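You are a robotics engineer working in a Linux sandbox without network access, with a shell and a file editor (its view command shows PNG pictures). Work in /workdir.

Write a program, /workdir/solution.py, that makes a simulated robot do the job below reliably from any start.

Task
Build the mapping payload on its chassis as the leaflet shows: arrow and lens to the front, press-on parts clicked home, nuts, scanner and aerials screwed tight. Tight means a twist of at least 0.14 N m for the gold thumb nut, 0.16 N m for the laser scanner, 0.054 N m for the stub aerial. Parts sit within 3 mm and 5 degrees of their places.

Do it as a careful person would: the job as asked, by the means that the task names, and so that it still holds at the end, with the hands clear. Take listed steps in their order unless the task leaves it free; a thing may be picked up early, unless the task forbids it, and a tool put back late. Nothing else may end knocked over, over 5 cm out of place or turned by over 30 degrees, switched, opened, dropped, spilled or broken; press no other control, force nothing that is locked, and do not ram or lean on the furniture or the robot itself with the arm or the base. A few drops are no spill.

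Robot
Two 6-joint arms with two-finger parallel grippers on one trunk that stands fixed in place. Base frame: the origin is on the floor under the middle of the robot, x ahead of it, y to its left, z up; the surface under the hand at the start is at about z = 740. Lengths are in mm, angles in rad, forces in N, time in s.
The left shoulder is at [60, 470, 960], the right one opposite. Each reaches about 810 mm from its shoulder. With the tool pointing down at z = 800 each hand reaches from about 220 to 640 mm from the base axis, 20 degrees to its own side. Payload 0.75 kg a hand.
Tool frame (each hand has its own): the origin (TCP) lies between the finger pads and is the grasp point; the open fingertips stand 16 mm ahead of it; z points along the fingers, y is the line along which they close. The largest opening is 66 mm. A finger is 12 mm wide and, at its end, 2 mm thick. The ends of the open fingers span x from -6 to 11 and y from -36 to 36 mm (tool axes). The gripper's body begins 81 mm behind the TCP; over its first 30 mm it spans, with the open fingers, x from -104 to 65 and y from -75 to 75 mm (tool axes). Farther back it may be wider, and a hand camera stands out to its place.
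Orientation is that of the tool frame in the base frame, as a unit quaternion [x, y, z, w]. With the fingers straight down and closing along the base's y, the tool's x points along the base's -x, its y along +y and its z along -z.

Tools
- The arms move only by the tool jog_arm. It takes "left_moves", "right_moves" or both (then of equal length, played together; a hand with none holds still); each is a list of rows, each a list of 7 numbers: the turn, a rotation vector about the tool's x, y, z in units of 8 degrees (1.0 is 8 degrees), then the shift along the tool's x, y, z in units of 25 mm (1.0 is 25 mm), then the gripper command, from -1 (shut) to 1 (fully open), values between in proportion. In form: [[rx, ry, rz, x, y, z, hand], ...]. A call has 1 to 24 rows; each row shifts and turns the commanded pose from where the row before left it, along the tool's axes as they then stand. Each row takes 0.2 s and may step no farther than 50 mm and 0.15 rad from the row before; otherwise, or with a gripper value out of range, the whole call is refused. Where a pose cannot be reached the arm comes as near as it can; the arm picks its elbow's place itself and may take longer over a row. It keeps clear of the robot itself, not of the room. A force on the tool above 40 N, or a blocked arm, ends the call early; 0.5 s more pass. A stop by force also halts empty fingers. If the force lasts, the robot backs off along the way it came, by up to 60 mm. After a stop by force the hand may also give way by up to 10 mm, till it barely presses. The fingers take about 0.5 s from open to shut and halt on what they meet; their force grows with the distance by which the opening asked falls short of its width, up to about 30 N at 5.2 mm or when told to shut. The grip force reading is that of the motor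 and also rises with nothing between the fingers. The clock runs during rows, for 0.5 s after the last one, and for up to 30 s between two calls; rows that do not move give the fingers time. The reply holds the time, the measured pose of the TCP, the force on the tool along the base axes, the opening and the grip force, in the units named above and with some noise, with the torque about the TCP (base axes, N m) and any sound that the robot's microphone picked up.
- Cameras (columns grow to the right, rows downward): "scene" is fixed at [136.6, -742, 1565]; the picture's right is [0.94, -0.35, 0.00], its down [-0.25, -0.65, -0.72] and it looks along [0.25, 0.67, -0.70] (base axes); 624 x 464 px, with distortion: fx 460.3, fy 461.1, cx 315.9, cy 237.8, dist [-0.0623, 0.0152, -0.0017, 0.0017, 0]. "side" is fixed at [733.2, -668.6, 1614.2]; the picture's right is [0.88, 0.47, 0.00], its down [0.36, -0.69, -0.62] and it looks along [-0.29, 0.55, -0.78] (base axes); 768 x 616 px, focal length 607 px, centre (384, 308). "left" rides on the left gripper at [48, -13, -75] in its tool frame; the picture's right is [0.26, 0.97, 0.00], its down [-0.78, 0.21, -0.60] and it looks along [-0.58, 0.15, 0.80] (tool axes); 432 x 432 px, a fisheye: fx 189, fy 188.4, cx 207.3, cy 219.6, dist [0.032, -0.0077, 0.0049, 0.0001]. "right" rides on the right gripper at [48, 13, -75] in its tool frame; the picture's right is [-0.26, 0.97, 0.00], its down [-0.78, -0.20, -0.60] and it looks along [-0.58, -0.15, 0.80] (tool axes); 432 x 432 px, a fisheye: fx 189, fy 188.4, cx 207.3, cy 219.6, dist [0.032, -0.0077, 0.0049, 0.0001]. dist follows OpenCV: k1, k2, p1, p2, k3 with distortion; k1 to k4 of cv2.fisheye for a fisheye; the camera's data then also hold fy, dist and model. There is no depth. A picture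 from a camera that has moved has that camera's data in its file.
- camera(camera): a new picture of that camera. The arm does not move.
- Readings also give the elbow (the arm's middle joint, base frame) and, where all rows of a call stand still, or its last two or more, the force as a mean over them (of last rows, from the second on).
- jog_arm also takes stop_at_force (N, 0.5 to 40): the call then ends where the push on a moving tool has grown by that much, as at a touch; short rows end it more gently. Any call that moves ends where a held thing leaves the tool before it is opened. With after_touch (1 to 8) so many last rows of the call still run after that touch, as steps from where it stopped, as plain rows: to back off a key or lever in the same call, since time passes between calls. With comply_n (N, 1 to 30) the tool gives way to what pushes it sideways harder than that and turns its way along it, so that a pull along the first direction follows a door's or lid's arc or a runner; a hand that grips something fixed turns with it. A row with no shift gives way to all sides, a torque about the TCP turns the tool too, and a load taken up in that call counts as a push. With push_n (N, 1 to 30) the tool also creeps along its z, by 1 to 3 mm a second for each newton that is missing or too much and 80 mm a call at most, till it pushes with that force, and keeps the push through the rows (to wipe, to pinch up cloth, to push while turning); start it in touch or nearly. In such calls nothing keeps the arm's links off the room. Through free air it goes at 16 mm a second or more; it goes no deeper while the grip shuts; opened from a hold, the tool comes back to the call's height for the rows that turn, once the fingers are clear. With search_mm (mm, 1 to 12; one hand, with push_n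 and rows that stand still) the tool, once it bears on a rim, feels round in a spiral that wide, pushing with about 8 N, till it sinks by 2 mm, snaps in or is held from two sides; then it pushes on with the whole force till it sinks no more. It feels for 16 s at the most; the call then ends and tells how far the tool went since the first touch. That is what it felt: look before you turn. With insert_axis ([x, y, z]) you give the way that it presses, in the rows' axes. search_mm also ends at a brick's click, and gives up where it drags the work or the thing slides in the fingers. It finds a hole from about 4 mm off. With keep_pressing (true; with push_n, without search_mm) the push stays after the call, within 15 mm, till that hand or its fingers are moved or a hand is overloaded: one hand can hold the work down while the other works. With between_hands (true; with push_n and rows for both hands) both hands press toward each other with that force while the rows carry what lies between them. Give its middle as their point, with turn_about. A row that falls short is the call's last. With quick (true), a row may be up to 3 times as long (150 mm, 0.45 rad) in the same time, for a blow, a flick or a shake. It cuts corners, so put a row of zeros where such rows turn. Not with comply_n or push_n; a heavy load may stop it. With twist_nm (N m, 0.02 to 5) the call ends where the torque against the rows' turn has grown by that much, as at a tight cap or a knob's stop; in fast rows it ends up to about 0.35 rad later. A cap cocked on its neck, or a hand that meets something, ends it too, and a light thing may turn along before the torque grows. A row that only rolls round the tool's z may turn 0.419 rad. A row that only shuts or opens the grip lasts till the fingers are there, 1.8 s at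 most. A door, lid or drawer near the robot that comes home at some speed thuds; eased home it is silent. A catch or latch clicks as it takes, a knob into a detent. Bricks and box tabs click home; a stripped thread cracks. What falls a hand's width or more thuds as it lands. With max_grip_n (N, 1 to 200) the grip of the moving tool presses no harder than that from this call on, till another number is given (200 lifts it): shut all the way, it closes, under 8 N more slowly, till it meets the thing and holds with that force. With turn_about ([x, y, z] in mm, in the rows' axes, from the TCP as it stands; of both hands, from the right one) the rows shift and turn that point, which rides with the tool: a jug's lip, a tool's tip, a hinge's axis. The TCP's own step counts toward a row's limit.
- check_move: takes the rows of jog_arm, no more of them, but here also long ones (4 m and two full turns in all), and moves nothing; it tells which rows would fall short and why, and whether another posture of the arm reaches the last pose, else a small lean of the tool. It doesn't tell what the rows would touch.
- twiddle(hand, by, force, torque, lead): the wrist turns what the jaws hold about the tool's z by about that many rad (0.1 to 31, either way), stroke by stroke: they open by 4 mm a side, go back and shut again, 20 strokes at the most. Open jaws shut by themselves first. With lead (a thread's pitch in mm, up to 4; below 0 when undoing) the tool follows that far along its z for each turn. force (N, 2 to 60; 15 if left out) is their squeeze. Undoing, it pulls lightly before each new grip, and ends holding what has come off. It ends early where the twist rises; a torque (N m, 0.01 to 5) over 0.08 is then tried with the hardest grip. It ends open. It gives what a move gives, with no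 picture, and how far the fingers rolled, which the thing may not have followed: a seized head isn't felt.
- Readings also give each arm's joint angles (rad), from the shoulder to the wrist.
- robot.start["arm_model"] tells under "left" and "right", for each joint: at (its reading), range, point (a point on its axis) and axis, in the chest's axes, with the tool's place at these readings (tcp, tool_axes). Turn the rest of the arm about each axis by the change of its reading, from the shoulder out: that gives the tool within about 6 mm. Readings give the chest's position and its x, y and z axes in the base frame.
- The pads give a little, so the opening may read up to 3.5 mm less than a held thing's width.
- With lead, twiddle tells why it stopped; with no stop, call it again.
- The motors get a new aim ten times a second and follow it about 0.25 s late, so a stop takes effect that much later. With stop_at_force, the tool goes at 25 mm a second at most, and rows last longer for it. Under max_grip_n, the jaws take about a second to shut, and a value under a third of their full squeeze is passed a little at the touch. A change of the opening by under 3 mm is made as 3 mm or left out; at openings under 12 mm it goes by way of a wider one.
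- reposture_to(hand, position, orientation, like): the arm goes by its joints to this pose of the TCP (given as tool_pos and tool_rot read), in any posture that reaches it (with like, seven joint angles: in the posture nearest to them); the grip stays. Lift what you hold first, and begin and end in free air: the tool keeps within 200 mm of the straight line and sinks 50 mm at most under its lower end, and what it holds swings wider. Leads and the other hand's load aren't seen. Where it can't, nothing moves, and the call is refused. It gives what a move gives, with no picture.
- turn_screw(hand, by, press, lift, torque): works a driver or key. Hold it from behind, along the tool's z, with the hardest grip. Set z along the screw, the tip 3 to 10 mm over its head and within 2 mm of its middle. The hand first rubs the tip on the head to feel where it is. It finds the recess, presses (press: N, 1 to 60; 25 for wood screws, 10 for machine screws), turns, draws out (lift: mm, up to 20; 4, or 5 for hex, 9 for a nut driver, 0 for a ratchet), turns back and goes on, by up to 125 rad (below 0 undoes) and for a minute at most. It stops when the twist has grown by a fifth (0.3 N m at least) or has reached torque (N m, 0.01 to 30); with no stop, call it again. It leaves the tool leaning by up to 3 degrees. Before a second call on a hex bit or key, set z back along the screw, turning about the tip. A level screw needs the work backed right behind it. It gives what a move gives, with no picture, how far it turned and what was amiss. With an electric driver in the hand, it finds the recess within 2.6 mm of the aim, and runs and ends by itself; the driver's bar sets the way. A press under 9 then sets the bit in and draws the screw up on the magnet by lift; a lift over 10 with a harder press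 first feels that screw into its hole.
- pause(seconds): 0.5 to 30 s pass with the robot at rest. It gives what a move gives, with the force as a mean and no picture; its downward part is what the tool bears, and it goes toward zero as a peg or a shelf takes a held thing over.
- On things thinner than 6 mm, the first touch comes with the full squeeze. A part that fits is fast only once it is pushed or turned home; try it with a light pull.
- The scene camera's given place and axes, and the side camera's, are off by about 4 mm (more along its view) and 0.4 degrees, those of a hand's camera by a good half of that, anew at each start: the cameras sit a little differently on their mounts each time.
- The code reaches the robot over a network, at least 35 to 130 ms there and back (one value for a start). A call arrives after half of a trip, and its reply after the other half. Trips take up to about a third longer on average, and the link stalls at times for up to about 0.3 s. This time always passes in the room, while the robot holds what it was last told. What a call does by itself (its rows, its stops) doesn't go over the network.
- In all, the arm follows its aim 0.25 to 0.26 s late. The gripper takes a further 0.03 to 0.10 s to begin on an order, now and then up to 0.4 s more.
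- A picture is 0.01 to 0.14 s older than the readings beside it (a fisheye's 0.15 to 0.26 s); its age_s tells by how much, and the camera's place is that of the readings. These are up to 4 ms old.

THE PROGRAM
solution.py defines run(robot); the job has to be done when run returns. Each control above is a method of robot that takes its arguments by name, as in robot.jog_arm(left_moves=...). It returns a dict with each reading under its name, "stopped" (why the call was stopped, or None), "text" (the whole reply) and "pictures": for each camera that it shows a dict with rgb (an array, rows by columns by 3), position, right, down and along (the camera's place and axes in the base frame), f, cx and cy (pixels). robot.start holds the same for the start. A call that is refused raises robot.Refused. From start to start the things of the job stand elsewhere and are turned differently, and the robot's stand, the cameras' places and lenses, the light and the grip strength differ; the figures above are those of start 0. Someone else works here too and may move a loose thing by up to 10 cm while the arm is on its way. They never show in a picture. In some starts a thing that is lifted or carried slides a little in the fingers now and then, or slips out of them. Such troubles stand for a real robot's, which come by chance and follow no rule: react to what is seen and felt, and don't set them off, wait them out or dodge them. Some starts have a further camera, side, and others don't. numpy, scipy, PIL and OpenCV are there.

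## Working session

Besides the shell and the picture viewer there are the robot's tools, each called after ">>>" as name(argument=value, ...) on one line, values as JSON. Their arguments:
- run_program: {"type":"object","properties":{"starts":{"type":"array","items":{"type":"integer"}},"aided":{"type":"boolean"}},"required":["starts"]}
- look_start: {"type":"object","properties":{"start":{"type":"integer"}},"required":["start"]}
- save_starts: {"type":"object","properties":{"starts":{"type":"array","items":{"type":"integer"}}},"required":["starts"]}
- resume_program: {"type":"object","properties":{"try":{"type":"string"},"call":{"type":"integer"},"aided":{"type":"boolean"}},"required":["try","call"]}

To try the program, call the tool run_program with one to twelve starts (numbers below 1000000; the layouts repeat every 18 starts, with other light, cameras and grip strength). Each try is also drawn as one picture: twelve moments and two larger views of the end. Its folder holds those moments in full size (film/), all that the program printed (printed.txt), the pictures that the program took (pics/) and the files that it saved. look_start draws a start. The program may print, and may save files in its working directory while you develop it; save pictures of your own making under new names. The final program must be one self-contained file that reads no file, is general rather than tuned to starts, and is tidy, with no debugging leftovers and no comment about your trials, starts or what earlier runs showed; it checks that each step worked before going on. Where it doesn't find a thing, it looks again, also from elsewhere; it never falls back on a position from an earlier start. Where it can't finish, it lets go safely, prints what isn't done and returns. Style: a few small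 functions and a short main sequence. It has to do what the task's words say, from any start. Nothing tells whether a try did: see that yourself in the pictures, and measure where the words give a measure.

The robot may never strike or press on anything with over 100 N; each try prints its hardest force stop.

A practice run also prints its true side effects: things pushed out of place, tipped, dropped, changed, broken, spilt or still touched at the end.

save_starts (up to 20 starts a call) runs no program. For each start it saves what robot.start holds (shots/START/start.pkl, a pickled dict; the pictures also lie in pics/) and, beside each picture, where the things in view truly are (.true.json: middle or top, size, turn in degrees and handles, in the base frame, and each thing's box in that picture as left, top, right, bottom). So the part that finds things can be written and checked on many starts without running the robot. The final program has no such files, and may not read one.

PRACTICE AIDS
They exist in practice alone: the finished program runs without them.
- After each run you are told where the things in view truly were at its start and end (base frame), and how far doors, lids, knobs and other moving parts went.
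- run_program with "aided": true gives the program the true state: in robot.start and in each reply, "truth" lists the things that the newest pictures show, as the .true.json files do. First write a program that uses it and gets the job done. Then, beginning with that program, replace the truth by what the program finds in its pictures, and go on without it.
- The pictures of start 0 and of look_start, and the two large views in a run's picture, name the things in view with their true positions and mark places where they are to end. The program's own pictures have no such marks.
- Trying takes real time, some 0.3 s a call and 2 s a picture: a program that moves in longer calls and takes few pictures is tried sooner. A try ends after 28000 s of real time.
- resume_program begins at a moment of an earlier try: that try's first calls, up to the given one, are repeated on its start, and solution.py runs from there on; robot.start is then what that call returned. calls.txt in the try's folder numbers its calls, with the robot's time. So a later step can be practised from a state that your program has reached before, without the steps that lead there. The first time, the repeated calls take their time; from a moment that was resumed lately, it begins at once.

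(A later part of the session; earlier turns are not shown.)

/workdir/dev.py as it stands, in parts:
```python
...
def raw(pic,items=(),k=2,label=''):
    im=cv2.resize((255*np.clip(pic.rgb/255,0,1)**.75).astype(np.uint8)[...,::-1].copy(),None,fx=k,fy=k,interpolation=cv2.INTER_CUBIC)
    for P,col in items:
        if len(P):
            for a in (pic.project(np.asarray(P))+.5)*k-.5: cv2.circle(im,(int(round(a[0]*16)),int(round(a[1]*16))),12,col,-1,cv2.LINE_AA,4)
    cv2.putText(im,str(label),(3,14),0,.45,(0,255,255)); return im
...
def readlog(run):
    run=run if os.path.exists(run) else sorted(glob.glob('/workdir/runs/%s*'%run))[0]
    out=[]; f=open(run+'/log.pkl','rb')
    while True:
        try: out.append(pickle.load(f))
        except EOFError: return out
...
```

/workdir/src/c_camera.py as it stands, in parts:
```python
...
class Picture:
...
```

```bash
cd /workdir && cut -c1-220 runs/028_start6/notes.txt | sed -n 216,400p | grep -v " load "
```

```text
484 714s look 0.65 0.64 [-7.22 -0.1  11.81] TRUE [442 -83 811] d[-4 -3  1] yaw -89(-1) tilt 0(1) foot 796
490 720s sweep -0.35 (-1.4 -0.5 6.0) (-1.3 -0.5 6.0) (-1.3 -0.4 6.0) (-1.0 -0.4 3.1) False False
492 722s sink [-0.28 -0.44  2.84] [-2.22 -0.18  8.85]
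493 722s look 0.63 0.63 [-0.35 -0.25  2.62] TRUE [447 -78 802] d[-4 -4  1] yaw -89(-1) tilt 1(1) foot 787
494 724s push 6 [ 0.36  0.36 -0.17] [ 0.9  -0.29 13.66] 6 
495 725s ** snap 
495 725s push 9 [ 0.24  0.1  -1.18] [-3.   -1.11 15.6 ] 7 
499 729s look 0.70 0.64 [ 0.16 -0.39  2.43] TRUE [447 -78 801] d[-4 -4  1] yaw -90(0) tilt 0(1) foot 786
499 729s misfit 0.55 2.64 TRUE [447 -78 801] d[-4 -4  1] yaw -90(0) tilt 0(1) foot 786
500 729s look 0.66 0.64 [-0.13  0.    0.29] TRUE [447 -78 801] d[-4 -3 -1] yaw -90(0) tilt 0(0) foot 786
500 729s CHECKPOINT step9 call 500
505 741s inspect motion sensor 20.80 0.67 TRUE [434 271 750] d[-4 -3  0] yaw 25(0) tilt 0(0) foot 740
505 741s PLAN motion sensor 1.15 left True [ 0.01  0.   -1.  ] [-0.  0. -1.] [450.85  75.87 785.61]
511 750s at motion sensor left miss [ 0.19 -0.12  0.36] q 0.61
514 753s held 0.58 [ 0.11  0.05 -0.12  0.94 -0.44 -0.12] gap 20.70 of 22
518 767s look 0.60 0.65 [-6.15 -1.33 30.71] TRUE [450  82 827] d[-4 -3 -1] yaw -90(-0) tilt 1(0) foot 816
520 769s look 0.63 0.62 [-5.58  0.35 13.19] TRUE [452  83 809] d[-5 -3  0] yaw -90(0) tilt 1(0) foot 799
525 774s sweep -0.06 (-1.6 0.4 4.3) (-1.5 0.6 4.2) (-2.4 0.4 1.2) False False
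526 774s look 0.59 0.55 [-0.67  0.05  1.26] TRUE [454  80 797] d[-3 -3  0] yaw -90(1) tilt 2(1) foot 786
527 776s push 6 [-0.31  0.54 -0.13] [-5.9   5.74  9.84] 7 
531 779s look 0.70 0.63 [-0.13  0.02  1.37] TRUE [456  79 796] d[-5 -3  1] yaw -90(1) tilt 0(1) foot 786
531 779s misfit 0.61 1.68 TRUE [456  79 796] d[-5 -3  1] yaw -90(1) tilt 0(1) foot 786
532 779s look 0.68 0.64 [-0.08  0.29  0.35] TRUE [456  79 796] d[-5 -3  0] yaw -90(0) tilt 0(0) foot 786
532 779s CHECKPOINT step10 call 532
538 795s inspect bridge 43.01 0.62 TRUE [ 615 -339  767] d[-3 -2 -1] yaw 81(0) tilt 0(0) foot 740
538 795s PLAN bridge 0.74 right True [ 0.03  0.26 -0.96] [-0.    0.26 -0.97] [450.99  -3.16 785.43]
547 808s at bridge right miss [-0.25  0.3  -0.38] q 0.72
550 811s held 0.70 [-0.16  0.05 -0.25 -0.24  0.03 -0.3 ] gap 47.30 of 48
552 816s look 0.66 0.00 [-7.6  -1.7  79.93] TRUE [451  -7 892] d[-4 -3  0] yaw 90(-0) tilt 0(0) foot 864
554 817s look 0.65 0.00 [-6.46 -0.32 65.66] TRUE [450  -5 878] d[-3 -3  0] yaw 90(0) tilt 0(0) foot 850
562 825s sweep -0.04 (-2.2 0.9 59.9) (-2.7 0.7 59.8) (-2.4 0.7 59.9) (-2.3 0.7 59.9) (-0.6 0.1 59.2) (-0.1 -0.8 53.2) False False
564 828s sink [-0.01 -0.5  44.79] [12.21 11.99 -1.1 ]
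566 830s sink [-0.73 -0.4  30.98] [0.86 0.01 2.14]
568 833s sink [-0.33  0.02 18.49] [5.72 4.52 3.37]
570 835s sink [-0.51 -0.3   6.45] [4.19 3.48 3.1 ]
572 838s sink [0.72 0.21 0.9 ] [ 7.43  4.65 13.75]
573 838s look 0.65 0.65 [0.17 0.64 1.09] TRUE [454   0 813] d[-3 -2  0] yaw 90(0) tilt 0(1) foot 786
574 840s push 6 [ 0.07 -0.2  -0.14] [-5.63 -6.88 11.77] 7 
578 843s look 0.67 0.70 [-1.02  1.06  1.86] TRUE [454   0 813] d[-4 -3  1] yaw 90(0) tilt 0(2) foot 786
578 843s misfit 1.49 3.29 TRUE [454   0 813] d[-4 -3  1] yaw 90(0) tilt 0(2) foot 786
587 865s push 6 [ 0.85  0.93 -0.67] [ 1.04  0.78 15.41] 7 
588 866s push 9 [ 0.94  1.   -0.73] [ 0.88  0.9  20.27] 7 
589 868s push 12 [ 0.92  1.01 -0.86] [-2.07 -2.57 23.63] 7 
592 870s look 0.72 0.74 [0.29 0.43 0.4 ] TRUE [455   0 813] d[-4 -3 -1] yaw 90(0) tilt 0(0) foot 786
592 870s CHECKPOINT step11 call 592
597 880s inspect nut 42.25 0.72 TRUE [ 421 -224  746] d[-3 -3  0] yaw 168(102) tilt 0(0) foot 740
597 880s PLAN nut 2.01 right True [ 0.  0. -1.] [-0.  0. -1.] [451.12 -58.72 831.29]
605 889s at nut right miss [ 0.41 -0.22  0.18] q 0.62
608 892s held 0.56 [ 0.22 -0.15 -0.22 -0.67 -1.92 -0.02] gap 18.40 of 20
612 904s look 0.67 0.61 [-7.31  0.38 37.08] TRUE [449 -61 875] d[-3 -3  0] yaw 33(57) tilt 2(1) foot 868
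614 906s look 0.65 0.58 [-5.5   0.54 22.34] TRUE [451 -59 860] d[-4 -3  0] yaw 32(58) tilt 1(0) foot 853
621 913s sweep -0.18 (-3.8 0.0 13.9) (-3.4 -0.0 13.9) (-2.2 -0.1 13.8) (-1.9 -0.2 13.8) (-0.8 -0.9 7.4) False False
623 915s sink [ 0.26 -1.08  5.96] [11.5  10.46  4.09]
625 918s sink [ 0.6  -1.36  5.64] [-2.17 -1.43 13.85]
626 918s look 0.53 0.54 [ 0.07 -0.78  6.14] TRUE [455 -56 843] d[-3 -3  0] yaw 21(69) tilt 0(1) foot 837
628 926s stroke 1 0.67 twist 0.05 0.00 lag -8.37 [-0.49 -0.28 -0.4   0.12  0.25  0.6 ] [12.6 13.1  1.7] 17.70 
632 936s look 0.52 0.52 [-0.12 -0.19  5.03] TRUE [455 -56 843] d[-4 -3 -1] yaw 143(-53) tilt 0(0) foot 836
633 938s regrip [ 1.   -0.04  3.51] [-0.05  0.22  1.  ]
636 947s stroke 2 1.33 twist 0.05 -0.00 lag -1.87 [ 0.04 -0.82 -0.92 -0.15  0.11  0.41] [ 7.1  8.8 -0.3] 17.70 
640 958s regrip [-0.75 -1.1   0.88] [ 0.41 -0.14  0.04]
643 968s stroke 3 2.00 twist 0.01 -0.05 lag -6.77 [ 0.13 -0.21 -0.66  0.1  -0.06  0.48] [ 3.9  4.9 -5.3] 18.70 
647 977s look 0.48 0.52 [-0.15 -0.2   4.04] TRUE [455 -55 842] d[-4 -4 -1] yaw 40(50) tilt 0(0) foot 835
647 977s regrip [ 0.01 -0.65  0.28] [ 0.01 -0.65  0.28]
650 987s stroke 4 2.67 twist 0.06 0.01 lag -7.11 [-0.83 -0.4  -0.46 -0.11  0.27  0.49] [ 6.6  6.3 -0.3] 18.70 
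653 997s regrip [-0.02 -0.2  -0.13] [-0.02 -0.2  -0.13]
656 1007s stroke 5 3.33 twist 0.08 0.03 lag -8.44 [-0.5  -0.83 -0.69 -0.21  0.34  0.48] [ 9.2  8.5 -0.2] 17.70 
660 1016s look 0.50 0.53 [-0.2  -0.23  3.1 ] TRUE [455 -55 841] d[-4 -4 -1] yaw -81(171) tilt 0(1) foot 834
660 1016s regrip [-0.78 -0.08  0.79] [-0.78 -0.08  0.79]
663 1026s stroke 6 4.00 twist 0.08 0.03 lag -12.96 [ 0.95 -2.02 -0.52 -0.3   0.28  0.81] [ 6.6  4.9 -0.8] 17.30 
666 1036s regrip [-0.52  0.68  0.39] [-0.52  0.68  0.39]
669 1045s stroke 7 4.67 twist 0.10 0.05 lag -6.82 [-0.37 -1.22 -1.07 -0.08  0.42  0.44] [11.8 13.5  1.1] 17.70 
673 1055s look 0.48 0.52 [-0.21 -0.25  1.84] TRUE [455 -55 840] d[-4 -4 -1] yaw -172(-98) tilt 0(1) foot 833
673 1055s regrip [ 0.6  -0.67  0.58] [ 0.6  -0.67  0.58]
676 1065s stroke 8 5.33 twist 0.05 -0.00 lag -5.30 [ 0.33 -1.11 -0.29 -0.21  0.28  0.22] [ 2.3  1.4 -0.1] 17.70 
679 1075s regrip [ 0.09 -0.18  1.25] [ 0.09 -0.18  1.25]
682 1085s stroke 9 6.00 twist 0.09 0.04 lag -9.93 [ 0.62 -1.76 -0.57 -0.29  0.25  0.42] [ 6.4  5.8 -0.9] 17.30 
686 1094s look 0.50 0.51 [-0.16 -0.23  0.96] TRUE [455 -55 839] d[-3 -4 -1] yaw 97(-7) tilt 0(1) foot 832
686 1094s regrip [-0.77  0.87  0.37] [-0.77  0.87  0.37]
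689 1104s stroke 10 6.67 twist 0.33 0.27 lag -20.20 [ 1.72 -3.16  0.57 -0.36  0.22  0.93] [ 6.4  5.4 -0.9] 18.40 
692 1114s regrip [0.03 0.73 0.65] [0.03 0.73 0.65]
694 1118s stroke 11 7.33 twist 0.31 0.26 lag -25.31 [-3.34  4.29 -0.1   0.32  0.03  1.98] [-9.2 -8.4  0. ] 17.70 
699 1123s look 0.59 0.58 [0.16 0.02 0.17] TRUE [455 -56 839] d[-3 -3 -1] yaw -25(115) tilt 0(0) foot 832
699 1123s CHECKPOINT step12 call 699
703 1132s inspect nut 7.93 0.56 TRUE [ 324 -261  746] d[-3 -2  0] yaw -121(0) tilt 0(180) foot 740
703 1132s PLAN nut inf left True [-0.82  0.    0.57] [ 0.41 -0.71 -0.58] [451.05  53.31 831.45]
703 1132s SETBACK there is no way to grip the nut
709 1142s inspect nut 10.36 0.56 TRUE [ 324 -261  746] d[-4 -2  0] yaw -121(-0) tilt 0(180) foot 740
709 1142s PLAN nut inf left True [-0.82 -0.01  0.57] [ 0.41 -0.71 -0.58] [451.05  53.31 831.45]
709 1142s SETBACK there is no way to grip the nut
715 1154s inspect nut 10.21 0.57 TRUE [ 324 -261  746] d[-4 -3  0] yaw -121(0) tilt 0(180) foot 740
715 1154s PLAN nut inf left True [-0.82  0.01  0.57] [ 0.41 -0.71 -0.58] [451.04  53.3  831.46]
715 1154s SETBACK there is no way to grip the nut
721 1166s inspect nut 10.01 0.59 TRUE [ 324 -261  746] d[-4 -2  0] yaw -121(0) tilt 0(180) foot 740
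721 1166s PLAN nut inf left True [-0.82  0.01  0.57] [ 0.41 -0.71 -0.58] [451.04  53.3  831.46]
721 1166s SETBACK there is no way to grip the nut
727 1178s inspect nut 7.69 0.39 TRUE [ 324 -261  746] d[-5 -7  4] yaw -121(89) tilt 0(90) foot 740
727 1178s PLAN nut 7.09 right True [-0.23 -0.74 -0.63] [-0.17  0.62 -0.76] [451.04  53.3  831.47]
734 1189s at nut right miss [ 0.47 -0.36  0.87] q 0.31
737 1192s held 0.40 [-4.91 -0.22 -0.73  0.08 -7.82 -0.54] gap 17.30 of 20
739 1198s look 0.37 0.49 [-5.59 -2.54 34.05] TRUE [452  54 874] d[-3 -4 -3] yaw -176(10) tilt 94(26) foot 860
741 1202s look 0.46 0.42 [-4.71 -2.32 22.44] TRUE [453  50 862] d[-4  0 -2] yaw 144(51) tilt 120(17) foot 848
742 1206s ** None stopped in row 10 (right hand): the force on the tool passed its limit at 40 N (the readings are from after the stop); the commanded pose is now the m
742 1206s SETBACK the right arm was held up
751 1221s set down [ 0.03  0.19 -2.32  0.04 -0.03 -0.14]
755 1225s lies 0.41 TRUE [ 240 -122  746] d[-1 -1  4] yaw 41(-51) tilt 0(91) foot 740
759 1231s inspect nut 32.08 0.69 TRUE [ 240 -122  746] d[-3 -4  0] yaw 41(-131) tilt 0(0) foot 740
759 1231s PLAN nut 5.87 right True [-0.56  0.31 -0.77] [-0.17  0.62 -0.76] [450.91  53.06 831.54]
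767 1241s at nut right miss [-0.75 -0.24  0.01] q 0.31
770 1244s held 0.36 [ 0.11 -0.13 -0.36  0.04 -0.85 -0.1 ] gap 17.70 of 20
772 1248s look 0.34 0.53 [-8.05  0.44 36.49] TRUE [449  50 875] d[-3 -3 -1] yaw -6(-158) tilt 1(1) foot 868
774 1250s look 0.35 0.60 [-5.84 -0.54 22.86] TRUE [451  51 861] d[-3 -3  0] yaw -6(-159) tilt 1(1) foot 854
781 1257s sweep 0.03 (-1.6 -0.3 13.4) (-1.8 -0.3 13.5) (-1.8 -0.2 13.5) (-1.7 -0.2 13.5) (-0.6 -0.1 7.5) False False
783 1259s sink [ 0.37 -0.15  5.38] [-1.15 -3.02 12.12]
785 1262s sink [ 0.77 -0.15  5.37] [ -9.57 -11.71   9.77]
786 1262s look 0.45 0.62 [ 0.36 -0.12  5.07] TRUE [455  56 843] d[-4 -3  0] yaw -7(-158) tilt 0(1) foot 837
789 1276s stroke 1 0.29 twist -0.03 0.00 lag 4.97 [-5.5   2.59 -4.4  -0.14 -0.21  0.49] [-10.7 -15.    2.9] 17.70 
794 1292s look 0.11 0.68 [ 0.02 -0.03  4.84] TRUE [419  64 775] d[ 32 -11  68] yaw 104(91) tilt 37(0) foot 763
795 1294s regrip [-2.09 -0.98  0.45] [ 0.21  0.17 -2.54]
797 1300s ** None stopped in row 19 (right hand): the held thing left the tool; the commanded pose is now the measured one
797 1300s stroke 2 0.58 twist 0.01 0.04 lag 0.00 [  8.15 -11.25   6.19 -48.58 -27.76 110.71] [-1.8 -1.3  0.5] 0.00 stopped in row 19 (right hand): the held thing lef
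803 1322s regrip [ 4.24  3.35 14.53] [1.09 1.57 3.1 ]
805 1328s ** None stopped in row 16 (right hand): the held thing left the tool; the commanded pose is now the measured one
805 1328s stroke 3 0.88 twist -0.05 -0.02 lag 0.00 [  6.22 -11.87   1.88 -28.24 -16.09  91.44] [-2.2 -1.3 -1. ] 0.00 stopped in row 16 (right hand): the held thing lef
811 1351s look 0.12 0.20 [ 0.02 -0.03  4.37] TRUE [419  62 775] d[32 -9 67] yaw 104(91) tilt 40(0) foot 761
812 1352s regrip [1.83 1.47 3.05] [ 0.43  0.08 -0.73]
814 1359s ** None stopped in row 21 (right hand): the held thing left the tool; the commanded pose is now the measured one
814 1359s stroke 4 1.17 twist -0.03 -0.02 lag 0.00 [  6.65 -11.56   6.49 -62.06 -35.34 121.63] [-0.7 -1.4 -0.5] 0.00 stopped in row 21 (right hand): the held thing lef
820 1382s regrip [-0.28  1.83  0.04] [2.3  0.42 4.56]
822 1388s ** None stopped in row 18 (right hand): the held thing left the tool; the commanded pose is now the measured one
822 1388s stroke 5 1.46 twist -0.08 -0.07 lag 0.00 [  7.65 -11.76   1.79 -38.98 -21.29 102.36] [-1.2 -1.4 -0.5] 0.00 stopped in row 18 (right hand): the held thing lef
824 1394s ** None stopped in row 24 (right hand): the force on the tool passed its limit at 40 N (the readings are from after the stop); the commanded pose is now the m
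824 1394s SETBACK the right arm was held up
830 1406s inspect nut -37.72 0 TRUE [398  54 772] d[53 -1 70] yaw 69(126) tilt 0(0) foot 766
836 1411s search nut 160 30.17 [395.08  52.   766.12]
840 1419s inspect nut 28.18 0.67 TRUE [398  54 772] d[-4 -3  1] yaw 69(-159) tilt 0(1) foot 766
840 1419s PLAN nut 5.44 left True [ 0.25 -0.22 -0.94] [ 0.23  0.24 -0.94] [450.99  53.16 831.57]
852 1439s at nut left miss [-1.49 -0.26 -0.42] q 0.59
855 1442s held 0.69 [ 0.27  0.09 -0.41  0.36  1.46 -0.21] gap 17.70 of 20
857 1448s look 0.65 0.13 [-7.06 -0.24 36.3 ] TRUE [450  62 874] d[-4 -4  0] yaw 157(158) tilt 2(1) foot 867
859 1450s look 0.62 0.12 [-6.58  0.23 19.6 ] TRUE [450  61 857] d[-3 -3  0] yaw 158(158) tilt 2(1) foot 850
862 1453s sweep -0.46 (-7.0 -0.5 -2.6) False True
863 1453s look 0.62 0.15 [-6.36 -0.34 -3.25] TRUE [450  61 835] d[-4 -4 -1] yaw 158(157) tilt 3(2) foot 828
866 1456s look 0.59 0.14 [-4.28 -0.1  21.41] TRUE [451  59 859] d[-3 -3  0] yaw 158(157) tilt 2(1) foot 852
869 1460s sweep 1.51 (-4.7 1.7 8.5) False False
871 1463s sink [-4.85  2.33  0.49] [ 4.21 -7.39 -2.48]
872 1463s look 0.62 0.14 [-4.13  2.    0.17] TRUE [453  61 838] d[-3 -3  0] yaw 158(157) tilt 3(1) foot 831
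875 1466s look 0.59 0.11 [-4.83 -2.4  25.22] TRUE [449  58 863] d[-3 -3  0] yaw 158(157) tilt 4(0) foot 856
878 1470s sweep -1.71 (-5.4 -1.1 1.6) False False
879 1470s look 0.63 0.13 [-4.69 -1.36  0.8 ] TRUE [450  59 839] d[-3 -3  0] yaw 158(157) tilt 4(1) foot 831
882 1473s look 0.61 0.13 [-7.53  0.1  20.34] TRUE [449  62 858] d[-3 -3  0] yaw 158(157) tilt 4(1) foot 851
885 1476s sweep 0.35 (-5.2 -0.0 8.1) False False
887 1479s sink [-4.88 -0.4   0.31] [  6.75 -10.11  -0.91]
```

```bash
cd /workdir && cat dev.py sv.py; ls runs/028_start6 | head -30; ls runs/028_start6/film
```

```text
"""Loads the source parts into one namespace for offline work."""
import os,glob,pickle,json,sys,time
os.environ['OMP_NUM_THREADS']=os.environ['OPENBLAS_NUM_THREADS']='1'
for _f in sorted(glob.glob('/workdir/src/[a-y]_*.py')): exec(compile(open(_f).read(),_f,'exec'))
np.set_printoptions(precision=2,suppress=True,linewidth=200)
from plot import grid,panel
def overlay(pic,items,T,half,n=400,raw=False,label=''):
    """items: list of (points in base, colour)"""
    eye=pic.pose[:3,3]; z=np.array(T,float)-eye; d=norm(z); z/=d; x=np.cross(z,UP)
    if norm(x)<.2: x=-pic.pose[:3,0]-z*(z@-pic.pose[:3,0])
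    x=unit(x); y=np.cross(z,x); f=n/2/half*d
    g=(np.stack(np.meshgrid(np.arange(n),np.arange(n)),-1)-n/2+.5)/f
    uv=pic.project(eye+100*(z+g[...,:1]*x+g[...,1:]*y)).astype(np.float32)
    im=cv2.remap(pic.rgb,uv,None,cv2.INTER_CUBIC); im=(255*np.clip(im/255,0,1)**.75).astype(np.uint8)[...,::-1].copy()
    for P,col in items:
        if not len(P): continue
        q=(np.asarray(P)-eye)@np.c_[x,y,z]; q=q[q[:,2]>1]; u=q[:,:2]/q[:,2:]*f+n/2-.5
        for a in u[np.abs(u).max(1)<5000]: cv2.circle(im,(int(round(a[0]*16)),int(round(a[1]*16))),12,col,-1,cv2.LINE_AA,4)
    cv2.putText(im,str(label),(3,14),0,.45,(0,255,255)); return im
def raw(pic,items=(),k=2,label=''):
    im=cv2.resize((255*np.clip(pic.rgb/255,0,1)**.75).astype(np.uint8)[...,::-1].copy(),None,fx=k,fy=k,interpolation=cv2.INTER_CUBIC)
    for P,col in items:
        if len(P):
            for a in (pic.project(np.asarray(P))+.5)*k-.5: cv2.circle(im,(int(round(a[0]*16)),int(round(a[1]*16))),12,col,-1,cv2.LINE_AA,4)
    cv2.putText(im,str(label),(3,14),0,.45,(0,255,255)); return im
exec(compile(open('/workdir/harness.py').read(),'harness.py','exec'))
def readlog(run):
    run=run if os.path.exists(run) else sorted(glob.glob('/workdir/runs/%s*'%run))[0]
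    out=[]; f=open(run+'/log.pkl','rb')
    while True:
        try: out.append(pickle.load(f))
        except EOFError: return out
def shapeof(k): return SHAPES.get(k)
def fitview(log,i,half=None,n=330,bare=False):
    """overlay of fit record i: red = before, green = after"""
    r=log[i]; c=[x for x in log[:i] if x['what']=='camera'][-1]; pic=Picture(c['reply']['pictures'][r['side']])
    items=[]
    for col,cam,T in (((0,0,255),r['cam0'],r['before']),((0,255,0),r['cam'],r['after'])):
        sc=[(shapeof(k),p) for k,p in r['things'] if shapeof(k)]+[(fingers_shape(round(r['gap']*2)/2),r['tool'])]
        ix=r['index'] if r['index']>=0 else len(sc)-1
        if r['index']>=0: ix=sum(1 for k,p in r['things'][:ix] if shapeof(k))
        sc[ix]=(sc[ix][0],T); pic.pose=cam; e=Edges(pic,sc,ix,200)
        items.append((carry(r['cam']@inverse(cam)@T,e.points),col))
    sh=sc[ix][0]
    return overlay(pic,[] if bare else items,carry(r['after'],sh.centre),half or sh.radius*1.25+6,n,label='%d %s q%.2f s%.0f'%(r['n'],r['kind'],r['q'] or 0,r['surprise']))
from dev import *
from t3 import truth_of
import dev
class R: pass
def surveyed(run):
    run=sorted(glob.glob('/workdir/runs/%s'%run))[0]
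    w,ex=load(R(),run+'/ck_end.pkl'); log=readlog(run); cams=[r['reply']['pictures'] for r in log if r['what']=='camera']
    pics=[]
    for side,joints,pose in ex['pics']:
        h=[h for h in w.hands if h.side==side][0]
        d=min([c[side] for c in cams if side in c],key=lambda d:norm(solve(side,Picture.__new__(Picture).__class__ and raw_pose(d)@inverse(MOUNT[side]))-joints))
        p=Picture(d); p.hand=h; p.moment=[(joints if x is h else x.joints.copy(),66) for x in w.hands]; p.tool=tool_pose(side,joints+h.error(joints)-h.errors[STRAY]); p.pose=p.tool@nudged(MOUNT[side],h.errors[CAMERA]); pics.append(p)
    return w,pics
def raw_pose(d):
    T=shift(*d['position']); T[:3,:3]=np.c_[d['right'],d['down'],d['along']]; return T
def ortho(w,pics,z=740,step=1.5):
    ys,xs=np.meshgrid(np.arange(680,-680,-step),np.arange(880,150,-step)); P=np.dstack([xs,ys,0*xs+z]); best=np.zeros(xs.shape); out=np.zeros(xs.shape+(3,),np.float32); n=np.zeros(xs.shape)
    for p in pics:
        s=Sight(p,[(fingers_shape(66),p.tool)]*2); c,t,o=s.read(P); d=P-p.pose[:3,3]; q=(o>.9)*(-d[...,2]/norm(d))**2/norm(d); n+=o>.9
        m=q>best; out[m]=c[m]; best[m]=q[m]
    return (255*np.clip(out/255,0,1)**.8).astype(np.uint8)[...,::-1].copy(),n
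if __name__=='__main__':
    ims=[]
    for r in sys.argv[1:]:
        w,pics=surveyed(r); im,n=ortho(w,pics); ims.append(im)
    cv2.imwrite('v/m.png',np.vstack([np.hstack(ims[i:i+2]) for i in range(0,len(ims),2)]))
calls.txt
ck_end.pkl
ck_step0.pkl
ck_step1.pkl
ck_step10.pkl
ck_step11.pkl
ck_step12.pkl
ck_step2.pkl
ck_step3.pkl
ck_step4.pkl
ck_step5.pkl
ck_step6.pkl
ck_step7.pkl
ck_step8.pkl
ck_step9.pkl
film
film.png
log.pkl
notes.txt
pics
printed.txt
solution.py
00_0s.png
01_54s.png
02_96s.png
03_168s.png
04_268s.png
05_419s.png
06_578s.png
07_795s.png
08_984s.png
09_1217s.png
10_1425s.png
11_1664s.png
```

```bash
cd /workdir && cat > pv.py <<'EOF'
"""pv.py run n1 n2 ... [k=1]: raw pictures of camera calls"""
from dev import *
log=readlog(sys.argv[1]); ns=[int(a) for a in sys.argv[2:] if '=' not in a]; o=dict(a.split('=') for a in sys.argv[2:] if '=' in a)
cams=[r for r in log if r['what']=='camera']; ims=[]
for n in ns:
    c=min(cams,key=lambda r:abs(r['n']-n)); side=c['args']['camera']; p=Picture(c['reply']['pictures'][side])
    im=raw(p,k=float(o.get('k',1)),label='%d %s'%(c['n'],side)); ims.append(im)
cols=int(o.get('c',3)); ims+=[0*ims[0]]*(-len(ims)%cols)
cv2.imwrite('v/m.png',np.vstack([np.hstack(ims[i:i+cols]) for i in range(0,len(ims),cols)]))
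EOF
python3 pv.py 028 701 703 772 786 794 811 k=1.2
```

```text
(no output)
```

View /workdir/v/m.png

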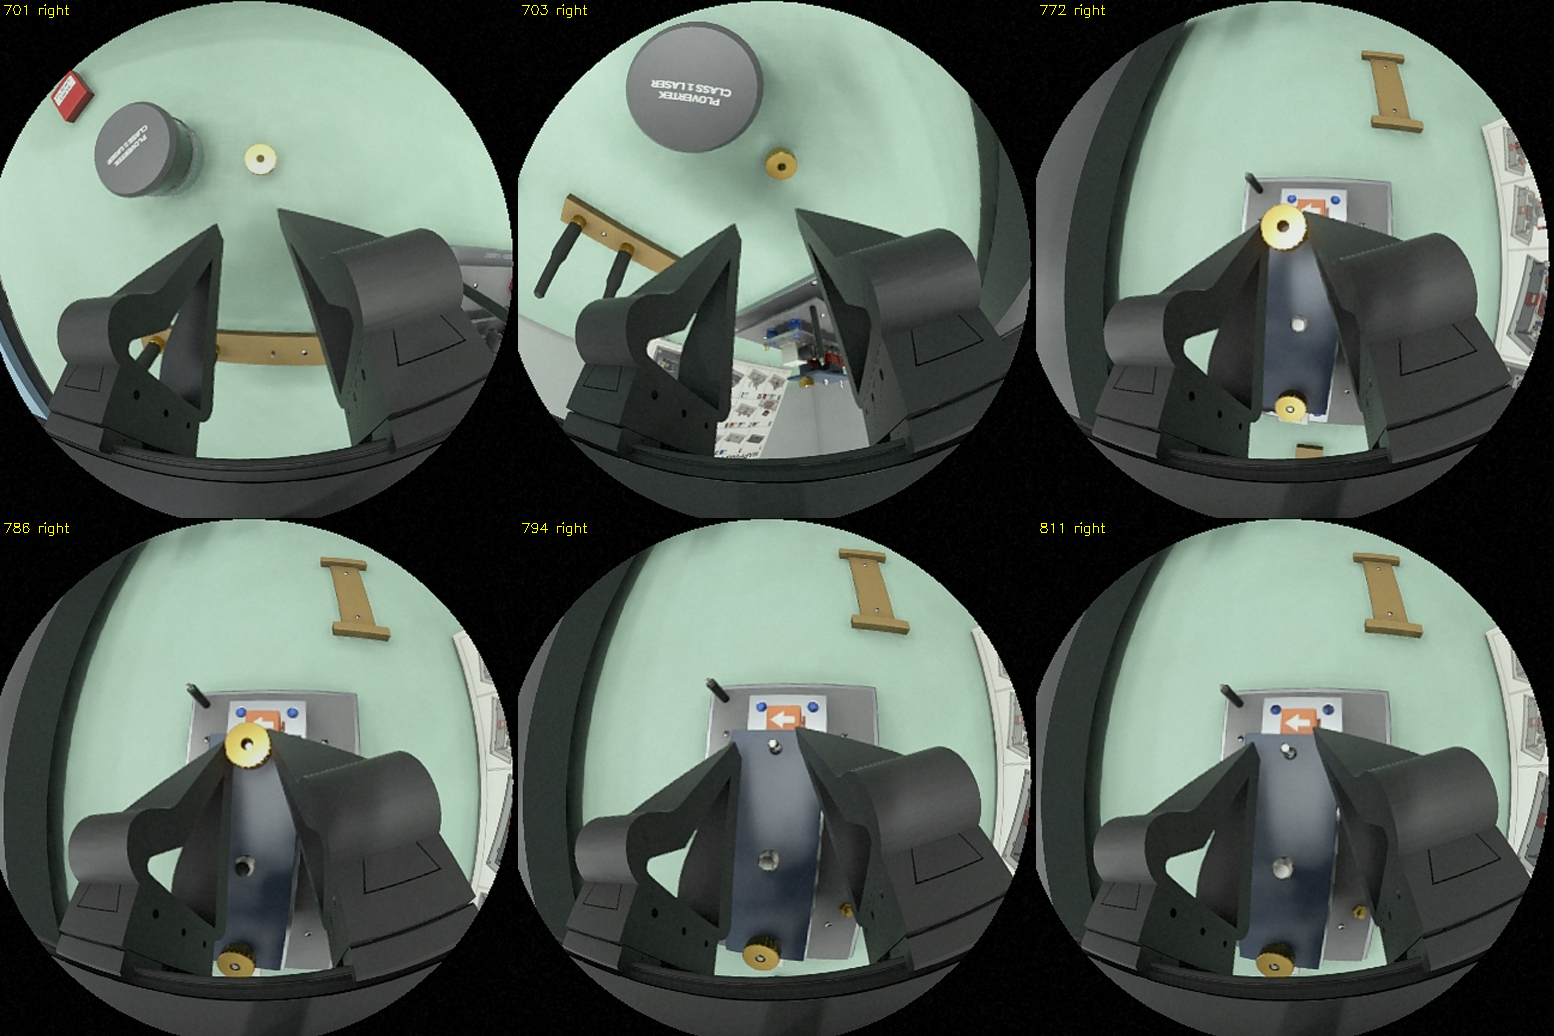

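```bash
cd /workdir; cat > jl.py <<'EOF'
from dev import *
log=readlog(sys.argv[1]); a,b=int(sys.argv[2]),int(sys.argv[3]); np.set_printoptions(precision=3)
for r in log:
    if a<=r['n']<=b and r['what']=='jog_arm':
        side=[k for k in r['args'] if k.endswith('moves')][0].split('_')[0]; rp=r['reply']
        sg=np.array([1]*6 if side=='right' else [-1,1,1,-1,1,-1]); j=np.delete(rp[side+'_joint angles'],2)*sg
        print(r['n'],'%.1f'%rp['clock'],len(r['args'][side+'_moves']),'j',j,'j-aim',np.int32((j-r['aims'][side])*1e3),'pos',np.array(rp[side+'_tool_pos']).round(1),'F',np.int32(rp[side+'_force']),'gap',rp[side+'_finger_gap'],rp.get('heard') or '')
EOF
python3 jl.py 028 783 797; python3 jl.py 028 625 636
```

```text
783 1259.3 4 j [0.705 0.99  0.836 0.829 1.056 1.766] j-aim [ -2 -11   3  16   1  -8] pos [463.8  42.1 861.2] F [ 0 -2 12] gap 17.7 
784 1260.3 2 j [0.707 0.991 0.829 0.82  1.061 1.775] j-aim [ -4  -3  24   6  -1 -11] pos [463.7  42.3 861.4] F [-12 -13   3] gap 17.7 
785 1261.8 4 j [0.707 0.995 0.822 0.815 1.063 1.78 ] j-aim [ -4 -11  13   8   0  -6] pos [463.8  42.6 861.3] F [ -9 -11   8] gap 17.7 
787 1267.5 24 j [0.895 0.717 1.344 0.229 0.319 0.831] j-aim [-223 -296  562  936 -771 2524] pos [452.6  42.6 862.3] F [4 6 0] gap 19.0 
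788 1272.9 24 j [ 0.929  0.716  1.344 -0.068  0.342 -2.466] j-aim [-189 -297  562  639 -748 -772] pos [448.4  41.  859.5] F [-6 -6  1] gap 17.7 
789 1276.5 14 j [ 1.126  1.009  0.808 -0.707  1.08  -1.689] j-aim [  7  -4  26   0 -10   4] pos [436.4  53.9 843.1] F [-10 -15   2] gap 17.7 
790 1277.5 2 j [ 1.122  1.014  0.806 -0.712  1.082 -1.684] j-aim [ 3  0 24 -4 -8  9] pos [438.6  51.9 841.2] F [-4 -7  1] gap 27.5 
791 1283.1 24 j [ 0.901  0.726  1.312  0.112  0.384 -1.365] j-aim [  185  -271   548  -648  -713 -3197] pos [453.4  39.1 859.8] F [ 1  0 -1] gap 27.5 
792 1288.5 24 j [0.88  0.731 1.292 0.293 0.431 2.044] j-aim [ 164 -266  528 -467 -666  211] pos [451.5  40.4 861.6] F [-6 -6  1] gap 27.5 
793 1292.0 14 j [0.719 0.988 0.808 0.757 1.082 1.827] j-aim [  3  -9  44  -3 -15  -5] pos [460.7  41.4 862.9] F [-14 -11   0] gap 27.5 
795 1293.6 4 j [0.716 1.009 0.782 0.766 1.091 1.822] j-aim [  2  -1  32   0  -6 -13] pos [463.3  42.8 859.9] F [-14 -12   0] gap 27.5 
796 1294.8 2 j [0.716 1.009 0.78  0.766 1.091 1.824] j-aim [  2  -1  30   0  -6 -11] pos [463.5  42.8 859.8] F [-4 -5  3] gap 4.1 
797 1299.6 24 j [0.881 0.728 1.309 0.25  0.386 1.6  ] j-aim [-226 -293  549  916 -709 3320] pos [455.5  39.3 861.3] F [-1 -1  0] gap 0.0 
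625 917.7 4 j [ 0.789  0.86   0.89   0.073  1.354 -2.306] j-aim [ 2 -7  0 -3 10  0] pos [450.7 -56.3 857.7] F [-1  0 14] gap 17.7 
627 923.5 24 j [0.794 0.929 0.761 0.042 1.452 0.553] j-aim [   16    55   -21   -28     8 -1321] pos [456.4 -54.8 856.7] F [2 1 9] gap 17.7 
628 926.5 12 j [0.78  0.915 0.789 0.07  1.442 1.866] j-aim [ 2 41  6  0 -1 -8] pos [455.7 -58.6 856.9] F [12 13  1] gap 17.7 
629 927.7 2 j [0.78  0.915 0.791 0.07  1.442 1.868] j-aim [ 2 41  8  0 -1 -6] pos [456.2 -59.1 857. ] F [9 9 0] gap 27.5 
630 933.1 24 j [ 0.794  0.901  0.803  0.063  1.408 -0.972] j-aim [   3   71  -39   -5   11 1333] pos [453.9 -50.4 860.7] F [ 5  5 -2] gap 27.5 
631 936.2 12 j [ 0.792  0.876  0.85   0.065  1.395 -2.295] j-aim [ 1 46  7 -3 -1 10] pos [450.6 -55.8 861.1] F [ 9 10 -2] gap 27.5 
633 937.6 3 j [ 0.794  0.88   0.85   0.068  1.395 -2.313] j-aim [-2  0  7 -4  0  1] pos [449.5 -55.2 858.5] F [2 2 3] gap 27.5 
634 938.8 2 j [ 0.792  0.88   0.85   0.066  1.395 -2.316] j-aim [-4  0  7 -6  0 -1] pos [449.7 -55.6 858.3] F [-5 -5  4] gap 18.7 
635 944.3 24 j [0.789 0.911 0.792 0.052 1.415 0.532] j-aim [    3    50   -22    -3     0 -1330] pos [457.8 -54.3 857.2] F [-11 -10   3] gap 17.7 
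636 947.3 12 j [0.787 0.897 0.82  0.052 1.415 1.861] j-aim [ 1 36  5 -3  0 -1] pos [455.6 -59.3 857.2] F [7 8 0] gap 17.7 
```

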